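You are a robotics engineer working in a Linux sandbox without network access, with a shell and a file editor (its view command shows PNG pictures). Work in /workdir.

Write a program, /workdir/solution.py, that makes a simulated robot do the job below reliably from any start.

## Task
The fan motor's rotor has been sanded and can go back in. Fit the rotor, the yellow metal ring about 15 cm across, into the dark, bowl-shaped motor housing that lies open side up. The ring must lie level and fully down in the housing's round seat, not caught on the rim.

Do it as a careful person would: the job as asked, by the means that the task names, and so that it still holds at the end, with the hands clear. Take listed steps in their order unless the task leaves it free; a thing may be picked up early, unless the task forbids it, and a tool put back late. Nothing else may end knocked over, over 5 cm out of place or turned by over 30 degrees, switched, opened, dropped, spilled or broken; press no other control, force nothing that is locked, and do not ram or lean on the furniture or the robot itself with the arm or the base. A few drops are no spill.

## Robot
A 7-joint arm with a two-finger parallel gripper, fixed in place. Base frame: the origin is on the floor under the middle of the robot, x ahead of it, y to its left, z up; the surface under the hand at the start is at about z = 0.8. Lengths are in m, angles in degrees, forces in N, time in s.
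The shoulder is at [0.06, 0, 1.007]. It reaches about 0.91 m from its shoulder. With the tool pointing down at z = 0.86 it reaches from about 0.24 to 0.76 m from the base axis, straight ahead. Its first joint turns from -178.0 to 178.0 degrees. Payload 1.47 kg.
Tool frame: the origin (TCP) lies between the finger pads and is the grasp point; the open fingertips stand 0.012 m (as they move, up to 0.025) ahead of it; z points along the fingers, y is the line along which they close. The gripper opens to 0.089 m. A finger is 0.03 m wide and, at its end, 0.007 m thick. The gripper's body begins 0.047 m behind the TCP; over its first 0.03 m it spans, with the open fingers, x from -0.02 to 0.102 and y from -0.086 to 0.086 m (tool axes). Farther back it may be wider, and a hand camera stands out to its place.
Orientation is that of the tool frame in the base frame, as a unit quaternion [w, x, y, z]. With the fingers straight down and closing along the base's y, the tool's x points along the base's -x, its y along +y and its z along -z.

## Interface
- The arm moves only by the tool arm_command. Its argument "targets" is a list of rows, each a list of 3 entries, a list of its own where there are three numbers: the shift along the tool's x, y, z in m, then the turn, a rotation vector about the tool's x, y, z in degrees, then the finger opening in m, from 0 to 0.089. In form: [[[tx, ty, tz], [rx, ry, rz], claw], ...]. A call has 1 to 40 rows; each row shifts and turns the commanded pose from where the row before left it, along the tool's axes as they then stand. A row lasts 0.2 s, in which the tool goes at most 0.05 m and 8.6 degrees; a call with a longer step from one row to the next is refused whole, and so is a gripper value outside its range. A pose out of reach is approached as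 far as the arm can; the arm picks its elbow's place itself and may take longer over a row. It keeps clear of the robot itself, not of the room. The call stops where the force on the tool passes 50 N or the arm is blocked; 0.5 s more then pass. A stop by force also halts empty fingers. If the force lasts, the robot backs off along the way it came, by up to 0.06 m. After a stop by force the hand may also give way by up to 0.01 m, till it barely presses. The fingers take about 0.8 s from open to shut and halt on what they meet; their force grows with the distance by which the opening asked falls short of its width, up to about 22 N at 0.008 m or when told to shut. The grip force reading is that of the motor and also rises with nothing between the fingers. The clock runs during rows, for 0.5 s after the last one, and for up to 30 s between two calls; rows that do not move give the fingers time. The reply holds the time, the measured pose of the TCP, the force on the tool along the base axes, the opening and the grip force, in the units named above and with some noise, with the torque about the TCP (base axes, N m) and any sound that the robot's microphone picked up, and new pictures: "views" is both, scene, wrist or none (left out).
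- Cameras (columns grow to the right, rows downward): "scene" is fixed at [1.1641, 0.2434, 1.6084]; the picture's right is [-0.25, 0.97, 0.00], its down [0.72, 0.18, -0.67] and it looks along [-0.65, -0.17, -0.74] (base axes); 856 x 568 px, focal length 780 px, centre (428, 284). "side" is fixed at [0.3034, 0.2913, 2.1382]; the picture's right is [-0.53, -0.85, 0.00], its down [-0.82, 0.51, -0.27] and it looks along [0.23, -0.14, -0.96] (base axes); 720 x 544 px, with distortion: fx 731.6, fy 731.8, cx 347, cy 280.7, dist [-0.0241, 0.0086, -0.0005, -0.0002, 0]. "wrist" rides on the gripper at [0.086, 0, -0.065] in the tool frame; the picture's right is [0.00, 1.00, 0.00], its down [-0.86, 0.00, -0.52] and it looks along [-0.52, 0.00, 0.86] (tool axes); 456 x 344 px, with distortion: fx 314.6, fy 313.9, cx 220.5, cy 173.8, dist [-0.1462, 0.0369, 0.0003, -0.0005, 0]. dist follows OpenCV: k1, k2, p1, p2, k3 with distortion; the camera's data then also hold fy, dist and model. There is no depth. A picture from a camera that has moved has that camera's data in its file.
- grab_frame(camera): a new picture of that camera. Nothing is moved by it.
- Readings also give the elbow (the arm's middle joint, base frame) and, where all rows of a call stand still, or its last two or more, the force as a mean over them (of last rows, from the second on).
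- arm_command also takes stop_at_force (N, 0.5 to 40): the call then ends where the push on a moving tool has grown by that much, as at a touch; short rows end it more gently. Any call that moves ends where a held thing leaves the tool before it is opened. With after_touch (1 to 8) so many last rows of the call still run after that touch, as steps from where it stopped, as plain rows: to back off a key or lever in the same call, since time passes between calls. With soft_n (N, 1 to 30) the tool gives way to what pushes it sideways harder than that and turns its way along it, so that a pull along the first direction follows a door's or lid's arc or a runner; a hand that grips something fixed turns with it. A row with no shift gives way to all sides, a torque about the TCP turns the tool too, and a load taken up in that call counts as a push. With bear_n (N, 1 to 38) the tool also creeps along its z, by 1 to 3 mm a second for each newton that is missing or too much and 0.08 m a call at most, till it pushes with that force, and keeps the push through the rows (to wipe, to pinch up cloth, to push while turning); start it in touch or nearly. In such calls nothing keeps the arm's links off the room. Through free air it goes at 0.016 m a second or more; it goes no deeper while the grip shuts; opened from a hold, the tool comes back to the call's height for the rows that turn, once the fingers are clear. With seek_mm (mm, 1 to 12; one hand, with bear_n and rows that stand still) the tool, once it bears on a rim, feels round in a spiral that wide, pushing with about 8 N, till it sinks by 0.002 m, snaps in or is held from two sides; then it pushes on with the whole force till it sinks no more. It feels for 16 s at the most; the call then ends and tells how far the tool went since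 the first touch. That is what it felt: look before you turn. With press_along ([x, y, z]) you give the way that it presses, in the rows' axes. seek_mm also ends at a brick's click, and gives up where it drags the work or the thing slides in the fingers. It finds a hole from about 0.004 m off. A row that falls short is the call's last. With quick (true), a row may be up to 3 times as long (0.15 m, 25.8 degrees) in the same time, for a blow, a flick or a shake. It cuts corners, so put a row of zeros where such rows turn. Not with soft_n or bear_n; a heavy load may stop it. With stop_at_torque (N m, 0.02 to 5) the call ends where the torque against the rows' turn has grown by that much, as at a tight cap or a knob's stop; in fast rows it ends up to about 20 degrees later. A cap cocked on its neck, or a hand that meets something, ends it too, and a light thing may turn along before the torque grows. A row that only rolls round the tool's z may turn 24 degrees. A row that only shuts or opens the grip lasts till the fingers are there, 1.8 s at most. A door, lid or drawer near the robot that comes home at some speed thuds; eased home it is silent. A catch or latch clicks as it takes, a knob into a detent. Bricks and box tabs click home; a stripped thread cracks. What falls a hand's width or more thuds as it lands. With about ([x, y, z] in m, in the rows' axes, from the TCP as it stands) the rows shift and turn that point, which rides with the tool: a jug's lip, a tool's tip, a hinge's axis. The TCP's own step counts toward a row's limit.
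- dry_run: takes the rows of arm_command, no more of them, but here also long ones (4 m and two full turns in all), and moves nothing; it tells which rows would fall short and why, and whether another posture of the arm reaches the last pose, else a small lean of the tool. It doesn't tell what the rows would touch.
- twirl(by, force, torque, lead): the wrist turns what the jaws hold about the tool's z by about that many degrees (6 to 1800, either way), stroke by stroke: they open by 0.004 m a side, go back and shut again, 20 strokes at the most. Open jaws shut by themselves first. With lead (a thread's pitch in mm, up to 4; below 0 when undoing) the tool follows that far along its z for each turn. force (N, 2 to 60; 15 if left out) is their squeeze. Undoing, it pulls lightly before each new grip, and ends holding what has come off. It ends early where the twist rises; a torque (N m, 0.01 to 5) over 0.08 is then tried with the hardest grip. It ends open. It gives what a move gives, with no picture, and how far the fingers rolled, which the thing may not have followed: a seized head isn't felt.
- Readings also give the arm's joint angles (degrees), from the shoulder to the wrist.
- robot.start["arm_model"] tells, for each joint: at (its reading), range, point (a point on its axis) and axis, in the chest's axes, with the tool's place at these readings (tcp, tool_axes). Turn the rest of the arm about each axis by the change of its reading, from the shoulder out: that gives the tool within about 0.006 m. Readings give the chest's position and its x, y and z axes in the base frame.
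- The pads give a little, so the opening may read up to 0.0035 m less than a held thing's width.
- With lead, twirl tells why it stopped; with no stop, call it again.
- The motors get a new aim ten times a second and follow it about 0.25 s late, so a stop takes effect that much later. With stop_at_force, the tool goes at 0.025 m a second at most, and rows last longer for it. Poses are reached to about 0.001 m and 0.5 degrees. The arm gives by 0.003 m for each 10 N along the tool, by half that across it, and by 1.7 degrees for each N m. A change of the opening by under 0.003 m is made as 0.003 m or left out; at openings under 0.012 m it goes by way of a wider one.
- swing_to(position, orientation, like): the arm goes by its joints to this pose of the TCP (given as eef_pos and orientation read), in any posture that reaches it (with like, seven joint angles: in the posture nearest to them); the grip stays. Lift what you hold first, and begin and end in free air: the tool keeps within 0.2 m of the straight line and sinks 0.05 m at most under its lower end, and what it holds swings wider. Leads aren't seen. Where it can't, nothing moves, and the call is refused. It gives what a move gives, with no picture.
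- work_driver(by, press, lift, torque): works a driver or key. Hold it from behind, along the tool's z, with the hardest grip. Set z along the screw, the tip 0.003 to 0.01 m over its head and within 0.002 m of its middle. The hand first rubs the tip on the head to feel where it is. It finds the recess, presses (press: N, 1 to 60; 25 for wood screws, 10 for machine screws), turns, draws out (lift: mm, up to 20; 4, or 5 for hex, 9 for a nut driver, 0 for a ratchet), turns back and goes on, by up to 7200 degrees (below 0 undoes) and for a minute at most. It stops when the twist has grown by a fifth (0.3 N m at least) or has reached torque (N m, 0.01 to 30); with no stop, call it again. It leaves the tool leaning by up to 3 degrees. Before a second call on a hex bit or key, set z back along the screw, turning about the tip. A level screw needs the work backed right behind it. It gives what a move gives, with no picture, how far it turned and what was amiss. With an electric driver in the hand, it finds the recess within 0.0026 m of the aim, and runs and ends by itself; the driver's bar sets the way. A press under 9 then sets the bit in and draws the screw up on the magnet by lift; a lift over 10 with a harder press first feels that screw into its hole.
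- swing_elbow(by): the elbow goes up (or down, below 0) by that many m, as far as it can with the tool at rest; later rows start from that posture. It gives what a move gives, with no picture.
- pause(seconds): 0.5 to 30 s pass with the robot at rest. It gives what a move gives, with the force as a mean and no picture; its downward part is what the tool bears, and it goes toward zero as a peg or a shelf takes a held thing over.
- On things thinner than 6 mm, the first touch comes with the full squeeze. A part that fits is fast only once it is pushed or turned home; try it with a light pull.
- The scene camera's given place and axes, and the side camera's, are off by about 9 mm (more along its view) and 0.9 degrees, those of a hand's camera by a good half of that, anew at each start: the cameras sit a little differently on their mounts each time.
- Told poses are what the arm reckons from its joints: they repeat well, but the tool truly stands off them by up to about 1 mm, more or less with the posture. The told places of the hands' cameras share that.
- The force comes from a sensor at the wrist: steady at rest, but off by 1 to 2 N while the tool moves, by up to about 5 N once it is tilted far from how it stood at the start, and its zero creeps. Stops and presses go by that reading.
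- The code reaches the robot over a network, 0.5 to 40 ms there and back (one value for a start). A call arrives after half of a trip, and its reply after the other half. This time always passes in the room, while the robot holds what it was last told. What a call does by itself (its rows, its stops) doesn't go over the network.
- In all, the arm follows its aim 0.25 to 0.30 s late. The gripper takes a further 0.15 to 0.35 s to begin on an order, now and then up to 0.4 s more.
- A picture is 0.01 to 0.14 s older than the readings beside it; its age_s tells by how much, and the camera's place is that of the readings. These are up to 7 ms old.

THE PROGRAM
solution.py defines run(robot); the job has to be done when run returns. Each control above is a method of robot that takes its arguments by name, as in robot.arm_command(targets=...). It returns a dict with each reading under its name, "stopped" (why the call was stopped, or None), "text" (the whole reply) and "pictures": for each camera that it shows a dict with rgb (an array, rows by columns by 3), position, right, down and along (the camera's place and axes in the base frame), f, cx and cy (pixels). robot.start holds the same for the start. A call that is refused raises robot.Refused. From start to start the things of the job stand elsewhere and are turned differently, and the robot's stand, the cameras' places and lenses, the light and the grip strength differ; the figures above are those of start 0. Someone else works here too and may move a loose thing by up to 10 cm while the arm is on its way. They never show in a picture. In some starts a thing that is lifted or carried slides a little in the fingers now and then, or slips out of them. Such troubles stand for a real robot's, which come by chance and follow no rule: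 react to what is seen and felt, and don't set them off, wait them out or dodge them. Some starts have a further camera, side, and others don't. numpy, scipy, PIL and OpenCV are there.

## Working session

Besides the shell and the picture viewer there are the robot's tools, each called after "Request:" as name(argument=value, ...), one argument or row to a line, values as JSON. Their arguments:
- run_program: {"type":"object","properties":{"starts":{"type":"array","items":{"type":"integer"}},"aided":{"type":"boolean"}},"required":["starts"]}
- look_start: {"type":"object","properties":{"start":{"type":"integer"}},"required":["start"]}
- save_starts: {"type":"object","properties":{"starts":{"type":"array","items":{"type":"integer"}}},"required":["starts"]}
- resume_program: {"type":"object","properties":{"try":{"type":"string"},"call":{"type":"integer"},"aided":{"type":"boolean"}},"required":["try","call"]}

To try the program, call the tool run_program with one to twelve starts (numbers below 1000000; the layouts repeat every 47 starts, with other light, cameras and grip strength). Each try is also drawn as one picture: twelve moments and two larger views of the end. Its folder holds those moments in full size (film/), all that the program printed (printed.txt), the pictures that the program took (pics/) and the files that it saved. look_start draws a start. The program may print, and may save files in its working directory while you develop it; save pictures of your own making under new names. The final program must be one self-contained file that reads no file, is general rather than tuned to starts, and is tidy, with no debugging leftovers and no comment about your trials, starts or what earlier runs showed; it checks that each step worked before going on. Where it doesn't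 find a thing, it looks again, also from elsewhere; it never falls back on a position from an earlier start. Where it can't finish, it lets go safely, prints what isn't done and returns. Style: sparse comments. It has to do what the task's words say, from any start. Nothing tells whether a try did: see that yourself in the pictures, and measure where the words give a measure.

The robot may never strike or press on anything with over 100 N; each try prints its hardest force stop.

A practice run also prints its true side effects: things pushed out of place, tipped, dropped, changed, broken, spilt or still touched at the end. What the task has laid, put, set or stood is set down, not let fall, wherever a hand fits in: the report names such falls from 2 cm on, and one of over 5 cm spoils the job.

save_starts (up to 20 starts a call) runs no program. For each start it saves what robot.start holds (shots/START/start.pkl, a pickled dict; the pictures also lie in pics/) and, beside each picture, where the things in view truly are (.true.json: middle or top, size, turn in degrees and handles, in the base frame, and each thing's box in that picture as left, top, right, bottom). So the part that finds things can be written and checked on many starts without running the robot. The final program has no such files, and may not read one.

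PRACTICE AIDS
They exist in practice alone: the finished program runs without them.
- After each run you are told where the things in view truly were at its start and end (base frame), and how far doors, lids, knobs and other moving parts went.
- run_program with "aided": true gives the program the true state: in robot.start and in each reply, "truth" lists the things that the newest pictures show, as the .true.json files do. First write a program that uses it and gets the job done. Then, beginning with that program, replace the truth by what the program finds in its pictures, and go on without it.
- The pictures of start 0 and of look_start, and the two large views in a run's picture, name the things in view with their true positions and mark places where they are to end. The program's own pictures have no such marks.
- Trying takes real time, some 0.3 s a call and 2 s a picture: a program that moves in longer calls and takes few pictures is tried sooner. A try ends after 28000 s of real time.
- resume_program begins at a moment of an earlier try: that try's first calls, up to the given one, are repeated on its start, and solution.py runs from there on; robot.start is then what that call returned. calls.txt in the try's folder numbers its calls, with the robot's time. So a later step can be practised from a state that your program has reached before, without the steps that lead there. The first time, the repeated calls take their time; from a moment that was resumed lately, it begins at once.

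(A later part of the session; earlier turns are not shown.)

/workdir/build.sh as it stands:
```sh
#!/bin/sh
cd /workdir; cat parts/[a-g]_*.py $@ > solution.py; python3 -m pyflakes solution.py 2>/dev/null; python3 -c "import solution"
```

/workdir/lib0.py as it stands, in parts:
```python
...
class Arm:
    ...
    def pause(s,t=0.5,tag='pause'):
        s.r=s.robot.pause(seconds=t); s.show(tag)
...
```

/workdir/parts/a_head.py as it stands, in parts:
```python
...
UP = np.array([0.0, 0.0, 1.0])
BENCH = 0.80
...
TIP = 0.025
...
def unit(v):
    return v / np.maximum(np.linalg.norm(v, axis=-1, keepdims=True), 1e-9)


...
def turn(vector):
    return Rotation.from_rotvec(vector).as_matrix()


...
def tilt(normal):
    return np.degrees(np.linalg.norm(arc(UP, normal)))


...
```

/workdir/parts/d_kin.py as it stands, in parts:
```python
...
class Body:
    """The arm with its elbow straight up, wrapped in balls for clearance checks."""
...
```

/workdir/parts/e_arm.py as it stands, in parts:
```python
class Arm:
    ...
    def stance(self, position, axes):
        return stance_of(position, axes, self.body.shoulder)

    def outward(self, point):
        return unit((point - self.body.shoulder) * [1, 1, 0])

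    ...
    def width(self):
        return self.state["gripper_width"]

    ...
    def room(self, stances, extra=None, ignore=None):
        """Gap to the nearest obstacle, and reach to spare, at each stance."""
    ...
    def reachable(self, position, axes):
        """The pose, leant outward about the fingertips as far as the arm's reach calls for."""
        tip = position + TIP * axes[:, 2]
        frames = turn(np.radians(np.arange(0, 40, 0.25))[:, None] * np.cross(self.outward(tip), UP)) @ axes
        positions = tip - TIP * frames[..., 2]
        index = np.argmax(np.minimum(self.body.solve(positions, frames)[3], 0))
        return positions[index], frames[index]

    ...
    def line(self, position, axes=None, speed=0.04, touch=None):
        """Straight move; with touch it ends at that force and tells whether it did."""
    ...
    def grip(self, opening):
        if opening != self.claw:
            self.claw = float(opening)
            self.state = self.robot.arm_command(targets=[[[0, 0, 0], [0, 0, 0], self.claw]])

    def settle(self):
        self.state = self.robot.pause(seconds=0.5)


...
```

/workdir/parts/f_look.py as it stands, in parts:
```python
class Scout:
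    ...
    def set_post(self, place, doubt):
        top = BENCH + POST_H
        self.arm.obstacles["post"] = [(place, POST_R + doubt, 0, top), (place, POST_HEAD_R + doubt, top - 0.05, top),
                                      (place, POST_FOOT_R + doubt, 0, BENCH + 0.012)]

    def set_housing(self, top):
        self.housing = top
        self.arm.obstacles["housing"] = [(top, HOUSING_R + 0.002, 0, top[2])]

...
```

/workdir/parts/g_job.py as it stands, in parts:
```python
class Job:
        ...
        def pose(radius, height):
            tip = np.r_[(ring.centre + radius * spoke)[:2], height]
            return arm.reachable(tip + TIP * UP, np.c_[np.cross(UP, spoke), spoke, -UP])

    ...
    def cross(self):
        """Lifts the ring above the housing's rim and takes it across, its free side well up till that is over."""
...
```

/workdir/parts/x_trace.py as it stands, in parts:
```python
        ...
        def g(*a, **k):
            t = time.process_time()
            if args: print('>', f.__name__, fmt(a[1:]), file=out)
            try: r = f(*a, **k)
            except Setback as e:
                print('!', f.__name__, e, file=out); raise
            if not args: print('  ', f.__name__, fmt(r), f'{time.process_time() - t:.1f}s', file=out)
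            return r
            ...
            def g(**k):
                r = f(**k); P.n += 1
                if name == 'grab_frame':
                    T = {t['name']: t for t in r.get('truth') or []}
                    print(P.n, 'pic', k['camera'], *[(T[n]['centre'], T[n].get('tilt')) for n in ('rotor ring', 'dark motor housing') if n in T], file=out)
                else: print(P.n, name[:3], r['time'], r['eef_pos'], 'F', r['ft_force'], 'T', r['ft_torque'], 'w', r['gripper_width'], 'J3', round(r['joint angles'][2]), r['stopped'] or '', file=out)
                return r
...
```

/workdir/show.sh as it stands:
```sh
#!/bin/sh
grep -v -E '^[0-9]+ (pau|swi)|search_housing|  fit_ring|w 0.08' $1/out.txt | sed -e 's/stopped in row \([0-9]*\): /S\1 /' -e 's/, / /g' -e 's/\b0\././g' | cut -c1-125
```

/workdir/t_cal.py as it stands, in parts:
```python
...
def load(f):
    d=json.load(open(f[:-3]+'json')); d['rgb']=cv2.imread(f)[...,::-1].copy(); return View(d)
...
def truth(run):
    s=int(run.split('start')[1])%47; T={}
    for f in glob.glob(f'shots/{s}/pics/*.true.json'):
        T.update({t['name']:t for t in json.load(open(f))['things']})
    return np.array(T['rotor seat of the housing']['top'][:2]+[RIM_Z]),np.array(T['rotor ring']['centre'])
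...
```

```bash
cd /workdir && for s in 112 110; do echo == $s; ./show.sh runs/020_start$s | grep -v -E 'look_at|pic |search_|calib|^> (pick|let_go)|^! |w .0[23][0-9]* J3 [-0-9]* $|w .03 J3' | sed -e 's/ J3.*S.*/ TOUCH/; s/ J3.*//' | head -48; done
```

```text
== 112
   measure_ring (Ring([ .787  -.0479  .8146] t0.2) 1.000) .2s
   choose_grasp ([ .7289 -.0831  .8278] lean0.2 0) .3s
32 arm 66.5 [.7289 -.0842 .8281] F [-2.0 -1.1 4.1] T [-.08 .1 -.03] w .0147
> bring ()
33 arm 68.5 [.7286 -.0838 .8575] F [-.2 -.2 -.2] T [.03 -.05 .0] w .0 TOUCH
Setback: the ring slipped out of the fingers.
   measure_ring (Ring([ .7862 -.0454  .8141] t0.1) 1.000) .3s
   choose_grasp ([ .7315 -.0857  .8273] lean0.1 0) .3s
47 arm 90.3 [.7321 -.0856 .8278] F [-.1 .0 .7] T [.01 .0 .0] w .0296 TOUCH
48 arm 91.7 [.7319 -.0858 .8281] F [-.5 -.3 1.0] T [.01 .0 -.14] w .0147
> bring ()
49 arm 93.7 [.7304 -.0865 .8601] F [-.5 -.2 -5.0] T [-.17 .2 .0] w .0179
Setback: the ring slid in the fingers.
50 arm 96.2 [.7312 -.0856 .8309] F [-.8 -.2 -1.6] T [-.07 .21 -.02] w .0152 TOUCH
   measure_ring (Ring([ .7858 -.0438  .8146] t0.3) 1.000) .2s
   choose_grasp ([ .7312 -.0843  .8279] lean0.3 0) .3s
64 arm 117.9 [.7316 -.0838 .8279] F [-.3 .1 .5] T [.02 -.01 .0] w .0301 TOUCH
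65 arm 119.6 [.7314 -.0848 .8283] F [-.2 -1.5 .7] T [.05 .05 -.09] w .0147
> bring ()
66 arm 121.6 [.7299 -.0839 .86] F [-.2 -.3 -.5] T [.04 -.01 .0] w .0 TOUCH
Setback: the ring slipped out of the fingers.
   measure_ring (Ring([ .7851 -.0412  .8153] t0.3) 1.000) .2s
   choose_grasp ([ .7307 -.0819  .8283] lean0.3 0) .3s
81 arm 144.9 [.7307 -.083 .8279] F [-.4 -1.6 3.3] T [.02 .07 .07] w .0147
> bring ()
82 arm 146.8 [.7298 -.0825 .8575] F [-.4 -.4 -4.8] T [-.12 .19 .0] w .0179
Setback: the ring slid in the fingers.
83 arm 149.3 [.7301 -.0815 .8307] F [-.7 -.1 -3.9] T [-.1 .11 .01] w .0152 TOUCH
   measure_ring (Ring([ .7852 -.0397  .8146] t0.2) 1.000) .2s
   choose_grasp ([ .7309 -.0805  .8279] lean0.2 0) .3s
98 arm 172.3 [.731 -.0814 .8281] F [-.9 -1.5 3.0] T [.02 .08 .06] w .0147
> bring ()
99 arm 174.2 [.7304 -.0802 .8575] F [-.2 -.5 -4.8] T [-.15 .21 -.03] w .0179
Setback: the ring slid in the fingers.
100 arm 176.7 [.7302 -.0802 .8309] F [-.4 .1 -4.0] T [-.18 .13 .03] w .0152 TOUCH
   measure_ring (Ring([ .7854 -.038   .8145] t0.3) 1.000) .2s
   choose_grasp ([ .7312 -.0789  .8279] lean0.3 0) .3s
114 arm 199.0 [.7316 -.0788 .8277] F [-.4 .0 .8] T [-.02 -.03 .0] w .0296 TOUCH
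115 arm 200.4 [.7316 -.0791 .828] F [.1 -.5 .7] T [.0 .02 -.17] w .0147
> bring ()
116 arm 202.3 [.7305 -.0798 .8592] F [-.1 .0 -5.2] T [-.16 .21 .0] w .0179
Setback: the ring slid in the fingers.
117 arm 204.9 [.7312 -.0789 .8311] F [-.1 .1 -2.5] T [-.2 .12 -.04] w .0152 TOUCH
   measure_ring (Ring([ .7857 -.0363  .8144] t0.2) 1.000) .2s
   choose_grasp ([ .7315 -.0773  .8276] lean0.2 0) .2s
131 arm 226.5 [.7311 -.0772 .8279] F [-.4 -.2 .8] T [.02 -.02 -.01] w .0296 TOUCH
132 arm 228.0 [.7313 -.0779 .8279] F [.0 -1.9 .3] T [.08 -.04 -.16] w .0147
> bring ()
== 110
   measure_ring (Ring([ .0496 -.7874  .8146] t0.3) 1.000) .2s
   choose_grasp ([ .0165 -.7269  .8277] lean2.6 0) .2s
32 arm 63.1 [.0169 -.726 .8295] F [-.1 .4 .8] T [.0 -.01 .01] w .0296 TOUCH
33 arm 64.5 [.0171 -.7257 .83] F [.0 -2.6 1.1] T [.19 -.01 -.05] w .015
> bring ()
34 arm 67.3 [.0164 -.7263 .8623] F [-.5 .4 -4.5] T [.23 .08 .02] w .018
Setback: the ring slid in the fingers.
35 arm 70.0 [.0173 -.7261 .8309] F [-.3 1.2 -1.2] T [.15 .05 -.01] w .0153 TOUCH
   measure_ring (Ring([ .0493 -.7863  .8141] t0.3) 1.000) .3s
   choose_grasp ([ .0163 -.726   .8271] lean2.4 0) .3s
49 arm 92.6 [.0164 -.7255 .8291] F [.0 .1 1.0] T [.03 -.01 .0] w .0303 TOUCH
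50 arm 94.0 [.0167 -.7256 .8294] F [.0 -1.7 1.2] T [.23 .02 -.05] w .015
> bring ()
51 arm 96.1 [.0162 -.7244 .8617] F [-.6 .5 -4.4] T [.16 .04 .01] w .018
Setback: the ring slid in the fingers.
52 arm 98.7 [.0173 -.7249 .8312] F [-.2 .0 -3.6] T [.12 .06 .0] w .0153 TOUCH
   measure_ring (Ring([ .0488 -.7851  .8145] t0.3) 1.000) .3s
   choose_grasp ([ .0157 -.7248  .8275] lean2.2 0) .3s
67 arm 121.2 [.0154 -.7246 .8293] F [-.3 .3 .9] T [-.01 -.05 .01] w .0299 TOUCH
68 arm 122.5 [.0157 -.7241 .8297] F [.5 -2.1 1.1] T [.04 .12 .02] w .015
> bring ()
69 arm 125.3 [.0153 -.7236 .8615] F [-.4 .1 -6.1] T [.33 .13 -.01] w .016
70 arm 129.0 [-.0542 -.6268 .8614] F [-.5 .0 -5.3] T [.21 .01 .0] w .018
Setback: the ring slid in the fingers.
71 arm 131.1 [-.0526 -.628 .8398] F [-.1 -.4 -2.2] T [.12 .05 -.04] w .016 TOUCH
   measure_ring (Ring([-.0303 -.6925  .8189] t3.7) .983) .2s
   choose_grasp ([-.0385 -.6256  .8348] lean3.7 0) .2s
86 arm 153.1 [-.0384 -.6255 .8354] F [.1 .4 1.4] T [.01 .03 .01] w .0299 TOUCH
87 arm 154.3 [-.0384 -.6256 .8363] F [-.2 -.6 1.8] T [-.07 -.03 .07] w .015
> bring ()
88 arm 155.9 [-.039 -.6235 .8592] F [-.1 .4 -5.7] T [.29 .02 .02] w .016
89 arm 159.1 [-.0427 -.4924 .8592] F [-.5 -.1 -4.4] T [.11 .03 -.02] w .018
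Setback: the ring slid in the fingers.
90 arm 161.7 [-.0434 -.494 .8299] F [.0 .3 -2.0] T [.08 -.06 .02] w .015 TOUCH
   measure_ring (Ring([-.0404 -.5618  .8169] t5.1) 1.000) .2s
   choose_grasp ([-.0628 -.4971  .827 ] lean5.1 .000) .2s
105 arm 184.4 [-.0626 -.4969 .8268] F [-.2 .6 .7] T [-.04 -.03 .01] w .0299 TOUCH
106 arm 185.8 [-.0624 -.497 .827] F [.2 .5 .8] T [-.07 -.07 .06] w .015
> bring ()
107 arm 187.8 [-.0632 -.4969 .8593] F [.2 -.3 -5.6] T [.35 .08 .03] w .0156
108 arm 191.0 [.004 -.3816 .8596] F [-.2 .4 -5.9] T [.32 .05 .01] w .0156
109 arm 193.6 [.1299 -.3367 .8598] F [-.2 .0 .1] T [-.02 -.04 .01] w .0 TOUCH
Setback: the ring slipped out of the fingers.
   measure_ring (Ring([ .1367 -.4062  .8114] t0.4) 1.000) .2s
   choose_grasp ([ .1241 -.3393  .8242] lean0.4 .001) .2s
123 arm 214.5 [.1247 -.34 .825] F [-.6 -.1 .8] T [-.03 -.1 .01] w .0303 TOUCH
124 arm 215.7 [.1246 -.3398 .8253] F [-.5 .8 1.2] T [-.05 -.04 .04] w .015
> bring ()
```

```bash
cd /workdir && python3 - <<'E'
import pickle
d=pickle.load(open('shots/3/start.pkl','rb')); print(d.keys()); print(d['text'][:700])
E
cat > parts/x_push.py <<'E'

def run(robot):
    np.set_printoptions(suppress=True, precision=4, linewidth=200)
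    log=open('log.txt','w',buffering=1)
    j=Job(robot); a=j.arm
    def tr():
        for t in robot.grab_frame(camera='wrist')['truth']:
            if t['name']=='rotor ring': return t
    def rep(tag):
        p,R=a.pose(); T=np.array(a.state['ft_torque'])
        print(tag,'z%.1f'%((p[2]-.8)*1e3),'w%.1f'%(a.width()*1e3),'ff',a.state['finger_force'],'L%.1f'%a.load(),'M%.2f'%(T@R[:,0]),file=log)
    p,R=a.pose(); spoke=unit(R[:,1]*[1,1,0])
    for pitch,follow,deep in ((0,0,0),(0,1,0),(0,1,0.002),(25,1,0)):
        C=np.array(tr()['centre']); ax=turn(np.radians(pitch)*spoke)@np.c_[np.cross(UP,spoke),spoke,-UP]
        tip=C+0.068*spoke-0.012*UP
        if pitch: tip=tip+0.015*np.sin(np.radians(pitch))*UP+0.006*np.sign(ax[2,0])*unit(ax[:,0]*[1,1,0])
        pos=tip-TIP*ax[:,2]
        a.line(pos+0.035*UP,ax); a.line(pos-deep*UP,ax,speed=0.02); a.grip(0); print('--',pitch,follow,deep,file=log); rep('grip')
        pivot=C-0.0713*spoke-0.012*UP; k=np.cross(spoke,UP)
        for ang in (1,2,4,6,9):
            Q=turn(np.radians(ang)*k)
            a.line(pivot+Q@(pos-pivot),turn(np.radians(max(0,ang-3))*k)@ax if follow else ax,speed=0.006); rep(str(ang))
        print('tilt',tr()['tilt'],file=log)
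        a.line(pos+0.001*UP,ax,speed=0.02); a.grip(0.03); a.line(pos+0.035*UP,ax)
E
./build.sh parts/x_push.py; sed -n 27,33p runs/020_start112/calls.txt
```

```text
dict_keys(['stopped', 'text', 'time', 'eef_pos', 'orientation', 'ft_force', 'ft_torque', 'gripper_width', 'finger_force', 'joint angles', 'elbow', 'chest position', 'chest axes', 'pictures', 'arm_model'])
time: 0.0
eef_pos: [0.3151, -0.0568, 1.1464]
orientation: [0.0, 0.0, 1.0, 0.0]
ft_force: [0.0, 0.0, 0.0]
ft_torque: [0.0, 0.0, 0.0]
gripper_width: 0.0888
finger_force: 0.0
joint angles: [-84.0, -56.1, 32.4, 118.0, 28.4, 110.9, 126.4]
elbow: [0.0649, 0.22, 1.207]
chest position: [0.0001, 0.0001, 1.0069]
chest axes: [[1.0, 0.0004, 0.0], [-0.0004, 1.0, 0.0], [0.0, 0.0, 1.0]]
27 56.7 s pause
28 56.8 s grab_frame
29 59.6 s arm_command
30 62.6 s arm_command
31 65.1 s arm_command
32 66.5 s arm_command
33 68.5 s arm_command
```

Request:
resume_program(
  try="020_start112",
  call=29,
  aided=true,
)

```text
start 112: the program ran to its end; ended at 132 s after 52 calls; force stops 0; side effects: none; picture: runs/021_start112/film.png
truly, at the start (base frame, m): rotor ring middle [0.787, -0.049, 0.815], turned 90.0 degrees; rotor seat of the housing top [0.576, 0.338, 0.828], turned 90.0 degrees; steel pipe stand middle [0.576, 0.025, 0.953], turned 90.0 degrees; old dusting brush middle [0.58, -0.205, 0.806], turned 52.0 degrees; black taped joint middle [0.665, 0.097, 0.809], turned 75.0 degrees; white wire curl middle [0.681, 0.104, 0.804], turned 90.0 degrees; red combination pliers middle [0.693, 0.116, 0.81], turned -58.0 degrees; knotted cable stub middle [0.568, -0.265, 0.804], turned 90.0 degrees; tangled white offcut middle [0.605, -0.246, 0.801], turned 90.0 degrees; jaw of the red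 combination pliers middle [0.699, 0.134, 0.81], turned to -0.0 degrees (shut 0.0, open 32.0); yellow wire offcut middle [0.59, -0.262, 0.801], turned 90.0 degrees
truly, at the end (base frame, m): rotor ring middle [0.795, -0.045, 0.815], turned 92.0 degrees; rotor seat of the housing top [0.576, 0.338, 0.828], turned 90.0 degrees; dark grease crumb middle [0.691, -0.134, 0.805], turned 120.0 degrees; torn foil wrapper middle [0.716, -0.192, 0.813], its own corners [[0.757, -0.204, 0.82], [0.733, -0.153, 0.806], [0.676, -0.18, 0.804], [0.7, -0.231, 0.816]], 100% lying open; green flat screwdriver middle [0.777, -0.181, 0.81], turned -93.0 degrees; slotted blade screw middle [0.755, -0.209, 0.817], turned 90.0 degrees; jaw of the old red pliers middle [0.845, -0.139, 0.81], turned to 0.0 degrees (shut 0.0, open 32.0); brown wire offcut middle [0.774, 0.046, 0.804], turned 90.0 degrees; slotted blade screw middle [0.789, -0.206, 0.817], turned 90.0 degrees; old red pliers middle [0.838, -0.161, 0.81], turned -177.0 degrees; torn cardboard scrap middle [0.748, 0.094, 0.805], turned 90.0 degrees; old dusting brush middle [0.58, -0.205, 0.806], turned 52.0 degrees; flattened carton middle [0.845, -0.235, 0.802], turned 101.0 degrees; black taped joint middle [0.665, 0.097, 0.809], turned 75.0 degrees; white wire curl middle [0.681, 0.104, 0.804], turned 90.0 degrees; maroon thermal fuse middle [0.864, -0.225, 0.808], turned 82.0 degrees
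truly, parts that move: jaw of the red combination pliers turns from 0 (shut) to 32 (open) degrees: -0 at the start, -0 to -0 on the way, -0 at the end; jaw of the old red pliers turns from 0 (shut) to 32 (open) degrees: 0 at the start, 0 to 0 on the way, 0 at the end
```

```bash
cd /workdir && cat runs/021_start112/log.txt; grep -h -o 'ff[ a-z]*[0-9.]*' runs/00[3-7]*/*.txt | sort | uniq -c | sort -rn | head -5; ls runs/006_start3; head -12 runs/006_start3/printed.txt | cut -c1-160
```

```text
-- 0 0 0
grip z28.5 w14.7 ff 20.8 L-0.2 M-0.00
1 z28.8 w14.7 ff 20.4 L2.6 M0.03
2 z32.4 w14.7 ff 21.8 L5.5 M-0.37
4 z39.0 w15.7 ff 21.0 L5.3 M-0.27
6 z42.9 w16.0 ff 21.2 L5.1 M-0.29
9 z48.9 w16.3 ff 21.0 L5.1 M-0.27
tilt 8
-- 0 1 0
grip z28.3 w14.7 ff 21.4 L-0.1 M0.01
1 z28.3 w14.7 ff 20.7 L3.2 M-0.10
2 z33.0 w14.7 ff 20.8 L5.7 M-0.36
4 z38.0 w15.2 ff 21.1 L5.6 M-0.30
6 z43.0 w15.2 ff 21.2 L4.9 M-0.26
9 z50.6 w9.6 ff 20.9 L3.5 M0.01
tilt 1
-- 0 1 0.002
grip z28.3 w14.7 ff 21.0 L-3.0 M-0.01
1 z28.3 w14.7 ff 21.2 L1.0 M-0.06
2 z30.7 w14.7 ff 21.5 L4.6 M-0.19
4 z40.5 w15.2 ff 21.3 L5.8 M-0.35
6 z42.6 w15.2 ff 21.5 L5.1 M-0.28
9 z49.1 w15.2 ff 21.3 L5.1 M-0.31
tilt 8
-- 25 1 0
grip z32.0 w15.2 ff 21.2 L-0.7 M-0.07
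1 z32.6 w15.2 ff 20.5 L4.4 M-0.24
2 z37.1 w16.0 ff 20.8 L5.0 M-0.23
4 z43.4 w16.0 ff 21.1 L4.7 M-0.25
6 z46.4 w14.1 ff 20.8 L-0.5 M0.07
9 z51.4 w13.1 ff 21.6 L3.0 M-0.02
tilt 2
calls.txt
film
film.png
log.pkl
out.txt
pics
printed.txt
solution.py
```

```bash
cd /workdir && python3 - <<'E'
import pickle,glob,numpy as np
for f in sorted(glob.glob('runs/00[5-7]*/log.pkl')):
    L=pickle.load(open(f,'rb'))
    def find(x):
        if isinstance(x,dict):
            if 'finger_force' in x: yield x
            else:
                for v in x.values(): yield from find(v)
        elif isinstance(x,(list,tuple)):
            for v in x: yield from find(v)
    R=[r for r in find(L) if r['finger_force']>10]
    print(f[5:16],np.round(np.median([r['finger_force'] for r in R]),1) if R else None,' '.join('%.0f:%.1f'%(r['time'],r['gripper_width']*1e3) for r in R[:16]))
E
python3 - <<'E'
import glob,re
for f in sorted(glob.glob('/workdir/runs/016*/out.txt')+glob.glob('/workdir/runs/020*/out.txt')):
    holds=[];cur=None
    for l in open(f):
        if l.startswith('> bring') or (l.startswith('> cross') and cur is None): cur=[last]; holds.append(cur)
        if l.startswith('> let_go'): cur=None
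        m=re.match(r'\d+ arm ([\d.]+) .* w ([\d.]+)',l)
        if m:
            last=round(float(m[2])*1e4)
            if cur is not None: cur.append(last)
    def sh(h):
        o=[]
        for w in h:
            if o and o[-1][0]==w: o[-1][1]+=1
            else: o.append([w,1])
        return ' '.join(f'{w}'+(f'x{n}' if n>1 else '') for w,n in o)
    print(f[18:26],' | '.join(sh(h) for h in holds[:7]))
E
```

```text
005_start0/ 21.9 29:14.8 33:14.8 37:14.8 42:15.2 46:15.2 72:14.8 75:14.8 79:14.8 84:15.2 88:15.2 110:17.9 113:19.2 118:19.2 123:19.2 127:20.0 148:18.9
005_start9/ 20.4 29:14.8 31:14.8 36:14.8 41:15.2 45:15.6 71:15.2 74:15.2 79:15.6 84:15.6 89:24.8 113:18.0 116:19.2 120:22.8 124:22.8 129:20.0 151:18.8
006_start12 21.7 20:0.0 48:0.0 60:0.0
006_start15 27.8 23:14.7 51:14.7 63:14.7
006_start18 21.3 21:14.7 48:0.0 60:0.0
006_start21 19.8 23:14.8 51:0.0 63:0.0
006_start24 22.6 22:0.0 50:0.0 62:0.0
006_start27 28.3 23:14.8 51:14.8 63:14.8
006_start3/ 23.1 23:14.9 51:14.9 63:14.9
006_start30 27.8 23:14.8 51:14.8 64:14.8
006_start6/ 22.7 22:14.8 50:14.8 62:14.8
006_start9/ 21.1 22:14.8 51:17.2 63:0.0
007_start0/ None 
007_start1/ None 
007_start2/ None 
start100 148x2 | 148x2 0 | 144 148 156x2 172 | 148 0 | 148x4 0 | 148x10 156
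start101 152 185 | 145x5 147x12
start102 147x7 152x11
start103 148x16 151
start104 149x11 156x5 161
start105 147 179 | 152x2 156 168 | 147x3 152 156x5 168 | 147x7 152
start167 151x16 173
start214 156 152x15 161
start106 147x7 0 | 147 0 | 147 189 | 147x10 152
start107 148x4 152 179 | 148x6 168 | 144 196 | 144x4 148x3 156x4 | 148 192 | 148 156x6 160
start108 148x17 156
start109 147x6 0 | 147x10 150
start110 150 180 | 150 180 | 150 160 180 | 150 160 180 | 150 156x2 0 | 150 156 0 | 150 160x3
start111 153x14 156x4
start112 147 0 | 147 179 | 147 0 | 147 179 | 147 179 | 147 179 | 147 179
start113 148x8 0 | 148 156 160x5 156x2 152 156 | 144 148x6 152
start261 152x16 172 | 172 192 | 148x7 172 | 176 188 | 148x7 172 | 172 192 | 148x7 172
start308 150x2 0 | 147x2 171 | 147 0 | 147x5 150x2 161 | 147 213 | 147x2 157x4 171x3 175 | 178x2
```

```bash
cd /workdir && cat > parts/x_push.py <<'E'

def run(robot):
    np.set_printoptions(suppress=True, precision=4, linewidth=200)
    log=open('log.txt','w',buffering=1)
    j=Job(robot); a=j.arm
    def tr():
        for t in robot.grab_frame(camera='wrist')['truth']:
            if t['name']=='rotor ring': return t
    def rep():
        a.settle(); p,R=a.pose(); T=np.array(a.state['ft_torque'])-T0
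        print('| z%.1f'%((p[2]-.8)*1e3),'w%.1f'%(a.width()*1e3),'L%.1f'%(a.load()-L0),'M%.2f'%(-T@R[:,0]),file=log,end=' ')
    p,R=a.pose(); s0=unit(R[:,1]*[1,1,0])
    for ang,roll,deep in ((0,0,0.002),(0,0,-0.0025),(0,0,-0.005),(4,0,0.001),(8,0,0.001),(12,0,0.001),(0,6,0.001),(0,-6,0.001)):
        spoke=turn(np.radians(ang)*UP)@s0; k=np.cross(spoke,UP)
        C=np.array(tr()['centre']); ax=np.c_[np.cross(UP,spoke),spoke,-UP]; ax2=turn(np.radians(roll)*k)@ax
        tip=C+0.068*spoke-0.012*UP
        pos=tip-TIP*ax[:,2]; pos2=tip-TIP*ax2[:,2]+0.012*abs(np.radians(roll))*UP
        a.line(pos+0.035*UP,ax); a.settle(); T0=np.array(a.state['ft_torque']); L0=a.load()
        a.line(pos2-deep*UP,ax2,speed=0.02); a.grip(0); print('\n',ang,roll,deep,file=log,end=' '); rep()
        pos=a.pose()[0]+TIP*(ax2-ax)[:,2]
        for h in (0.005,0.012):
            a.line(pos+h*UP,ax,speed=0.004); rep()
        robot.pause(seconds=3); rep()
        a.line(pos+0.001*UP,ax,speed=0.02); a.grip(0.03); a.line(pos+0.035*UP,ax)
E
./build.sh parts/x_push.py
```

```text
(no output)
```

Request:
resume_program(
  try="020_start112",
  call=29,
  aided=true,
)

```text
start 112: the program ran to its end; ended at 246 s after 120 calls; force stops 0; side effects: none; picture: runs/022_start112/film.png
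truly, at the start (base frame, m): rotor ring middle [0.787, -0.049, 0.815], turned 90.0 degrees; rotor seat of the housing top [0.576, 0.338, 0.828], turned 90.0 degrees; steel pipe stand middle [0.576, 0.025, 0.953], turned 90.0 degrees; old dusting brush middle [0.58, -0.205, 0.806], turned 52.0 degrees; black taped joint middle [0.665, 0.097, 0.809], turned 75.0 degrees; white wire curl middle [0.681, 0.104, 0.804], turned 90.0 degrees; red combination pliers middle [0.693, 0.116, 0.81], turned -58.0 degrees; knotted cable stub middle [0.568, -0.265, 0.804], turned 90.0 degrees; tangled white offcut middle [0.605, -0.246, 0.801], turned 90.0 degrees; jaw of the red combination pliers middle [0.699, 0.134, 0.81], turned to -0.0 degrees (shut 0.0, open 32.0); yellow wire offcut middle [0.59, -0.262, 0.801], turned 90.0 degrees
truly, at the end (base frame, m): rotor ring middle [0.793, -0.052, 0.815], turned 86.0 degrees; rotor seat of the housing top [0.576, 0.338, 0.828], turned 90.0 degrees; dark grease crumb middle [0.691, -0.134, 0.805], turned 120.0 degrees; torn foil wrapper middle [0.716, -0.192, 0.813], its own corners [[0.757, -0.204, 0.82], [0.733, -0.153, 0.806], [0.676, -0.18, 0.804], [0.7, -0.231, 0.816]], 100% lying open; green flat screwdriver middle [0.777, -0.181, 0.81], turned -93.0 degrees; jaw of the old red pliers middle [0.845, -0.139, 0.81], turned to 0.0 degrees (shut 0.0, open 32.0); slotted blade screw middle [0.789, -0.206, 0.817], turned 90.0 degrees; old red pliers middle [0.838, -0.161, 0.81], turned -177.0 degrees; brown wire offcut middle [0.774, 0.046, 0.804], turned 90.0 degrees; flattened carton middle [0.845, -0.235, 0.802], turned 101.0 degrees; torn cardboard scrap middle [0.748, 0.094, 0.805], turned 90.0 degrees; maroon thermal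 fuse middle [0.865, -0.225, 0.808], turned 82.0 degrees; old dusting brush middle [0.58, -0.205, 0.806], turned 52.0 degrees; small hub screw middle [0.756, -0.287, 0.863], turned 90.0 degrees; small hub screw middle [0.798, -0.282, 0.863], turned 90.0 degrees; black taped joint middle [0.665, 0.097, 0.809], turned 75.0 degrees
truly, parts that move: jaw of the red combination pliers turns from 0 (shut) to 32 (open) degrees: -0 at the start, -0 to -0 on the way, -0 at the end; jaw of the old red pliers turns from 0 (shut) to 32 (open) degrees: 0 at the start, 0 to 0 on the way, 0 at the end
```

```bash
cd /workdir && cat runs/022_start112/log.txt
```

```text
 0 0 0.002 | z28.2 w14.7 L-3.0 M0.01 | z29.9 w14.7 L4.4 M0.21 | z41.2 w16.0 L5.3 M0.31 | z41.2 w16.0 L5.1 M0.28 
 0 0 -0.0025 | z31.0 w14.7 L-0.4 M0.04 | z33.8 w14.7 L4.4 M0.22 | z44.3 w16.0 L5.1 M0.35 | z44.3 w16.0 L5.0 M0.30 
 0 0 -0.005 | z32.9 w14.7 L0.0 M0.11 | z36.5 w14.7 L4.3 M0.17 | z44.7 w15.7 L5.2 M0.33 | z44.7 w15.7 L5.3 M0.33 
 4 0 0.001 | z28.4 w14.4 L-1.4 M0.07 | z30.3 w14.4 L4.8 M0.22 | z41.6 w15.7 L5.6 M0.38 | z41.7 w15.7 L5.5 M0.36 
 8 0 0.001 | z28.0 w14.7 L-2.8 M0.06 | z30.4 w14.7 L4.5 M0.25 | z42.1 w16.0 L4.8 M0.26 | z42.1 w16.0 L4.7 M0.26 
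 12 0 0.001 | z28.1 w14.7 L-2.8 M0.02 | z30.2 w14.7 L4.3 M0.21 | z41.7 w16.0 L5.3 M0.32 | z41.7 w16.0 L5.4 M0.30 
 0 6 0.001 | z29.3 w16.0 L-2.5 M-0.20 | z31.6 w14.7 L4.7 M0.20 | z42.7 w16.0 L5.7 M0.32 | z42.7 w16.0 L5.6 M0.33 
 0 -6 0.001 | z29.5 w16.0 L-2.5 M0.11 | z31.8 w14.7 L4.5 M0.15 | z40.5 w15.7 L5.5 M0.32 | z40.5 w15.7 L5.4 M0.28 
```

```bash
cd /workdir && cp -r parts parts_v1 && ./build.sh && cat > t_far.py <<'E'
from t_cal import *
import pickle,types
def mk(s):
    st=pickle.load(open(f'shots/{s}/start.pkl','rb')); j=Job(types.SimpleNamespace(start=st)); H,R=truth(f'start{s}')
    j.scout.set_housing(H); j.scout.set_post(np.r_[R[:2]+([-.211,.074] if R[0]>.5 else [.074,.211]),0.8],0.004); return j,H,R
if __name__=='__main__':
 for s in (0,1,2,26):
    j,H,R=mk(s); a=j.arm; print('start',s,R*1e3, a.robot.start['arm_model']['range'] if s==0 else '')
    for ang in (90,110,130,150,180):
        spoke=turn(np.radians(ang)*UP)@-a.outward(R); o=[]
        for flip in (1,-1):
            ax=np.c_[np.cross(UP,spoke),spoke,-UP]*[flip,flip,1]
            p,A=a.reachable(R+.068*spoke+(TIP-.012)*UP,ax); g,sp=a.room(a.stance(p,A),Body.SPREAD[:0])
            head=(p[2]+Body.HAND[1:,:3]@A[2]-Body.HAND[1:,3]).min()-BENCH
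            Q=turn(np.radians(55)*np.cross(spoke,UP)); piv=R-.0713*spoke-.012*UP
            # tool keeps its pitch, rolls with the ring
            pit=np.arcsin(A[:,2]@np.cross(UP,spoke)); A2=Q@turn(pit*spoke)@ax; p2=piv+Q@(.139*spoke)-TIP*A2[:,2]+.02*UP
            g2,sp2=a.room(a.stance(p2,A2),Body.SPREAD[:0])
            o.append('lean %.0f pitch %.0f gap %.0f head %.0f | hang gap %.0f spare %.0f'%(tilt(-A[:,2]),np.degrees(pit),g[0]*1e3,head*1e3,g2[0]*1e3,sp2[0]*1e3))
        print('  ',ang,' || '.join(o))
E
python3 t_far.py
```

```text
start 0 [787. -49. 815.] [[-175.0, 175.0], [-116.0, 118.0], [-175.0, 175.0], [-3.0, 181.0], [-175.0, 175.0], [-95.0, 178.0], [-175.0, 175.0]]
   90 lean 3 pitch 3 gap 45 head 26 | hang gap 22 spare -32 || lean 3 pitch 3 gap 45 head 26 | hang gap 22 spare -32
   110 lean 8 pitch 7 gap 40 head 24 | hang gap 25 spare 54 || lean 8 pitch 7 gap 40 head 24 | hang gap 25 spare 54
   130 lean 12 pitch 9 gap 32 head 21 | hang gap -53 spare 109 || lean 12 pitch 9 gap 32 head 21 | hang gap -53 spare 109
   150 lean 15 pitch 7 gap 22 head 18 | hang gap -49 spare 116 || lean 15 pitch 7 gap 22 head 18 | hang gap -49 spare 116
   180 lean 17 pitch 0 gap 4 head 16 | hang gap -13 spare 68 || lean 17 pitch 0 gap 4 head 16 | hang gap -13 spare 68
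start 1 [  51. -787.  815.] 
   90 lean 16 pitch 16 gap 40 head 24 | hang gap 6 spare -27 || lean 16 pitch 16 gap 40 head 24 | hang gap 6 spare -27
   110 lean 21 pitch 19 gap 40 head 19 | hang gap -40 spare 46 || lean 21 pitch 19 gap 40 head 19 | hang gap -40 spare 46
   130 lean 26 pitch 19 gap 38 head 13 | hang gap -42 spare 76 || lean 26 pitch 19 gap 38 head 13 | hang gap -42 spare 76
   150 lean 30 pitch 13 gap 28 head 8 | hang gap -50 spare 51 || lean 30 pitch 13 gap 28 head 8 | hang gap -50 spare 51
   180 lean 33 pitch 0 gap 12 head 5 | hang gap -1 spare 11 || lean 33 pitch 0 gap 12 head 5 | hang gap -1 spare 11
start 2 [   1. -787.  815.] 
   90 lean 16 pitch 16 gap 31 head 23 | hang gap 13 spare -27 || lean 16 pitch 16 gap 31 head 23 | hang gap 13 spare -27
   110 lean 22 pitch 20 gap 32 head 19 | hang gap -32 spare 46 || lean 22 pitch 20 gap 32 head 19 | hang gap -32 spare 46
   130 lean 27 pitch 19 gap 30 head 13 | hang gap -45 spare 74 || lean 27 pitch 19 gap 30 head 13 | hang gap -45 spare 74
   150 lean 31 pitch 14 gap 21 head 8 | hang gap -61 spare 48 || lean 31 pitch 14 gap 21 head 8 | hang gap -61 spare 48
   180 lean 34 pitch 0 gap 8 head 4 | hang gap -15 spare 9 || lean 34 pitch 0 gap 8 head 4 | hang gap -15 spare 9
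start 26 [ 201. -787.  815.] 
   90 lean 18 pitch 18 gap 62 head 23 | hang gap -6 spare -26 || lean 18 pitch 18 gap 62 head 23 | hang gap -6 spare -26
   110 lean 24 pitch 22 gap 62 head 17 | hang gap -54 spare 44 || lean 24 pitch 22 gap 62 head 17 | hang gap -54 spare 44
   130 lean 30 pitch 21 gap 56 head 11 | hang gap -51 spare 67 || lean 30 pitch 21 gap 56 head 11 | hang gap -51 spare 67
   150 lean 34 pitch 15 gap 42 head 5 | hang gap -2 spare 36 || lean 34 pitch 15 gap 42 head 5 | hang gap -2 spare 36
   180 lean 37 pitch 0 gap 19 head 1 | hang gap 25 spare -1 || lean 37 pitch 0 gap 19 head 1 | hang gap 25 spare -1
```

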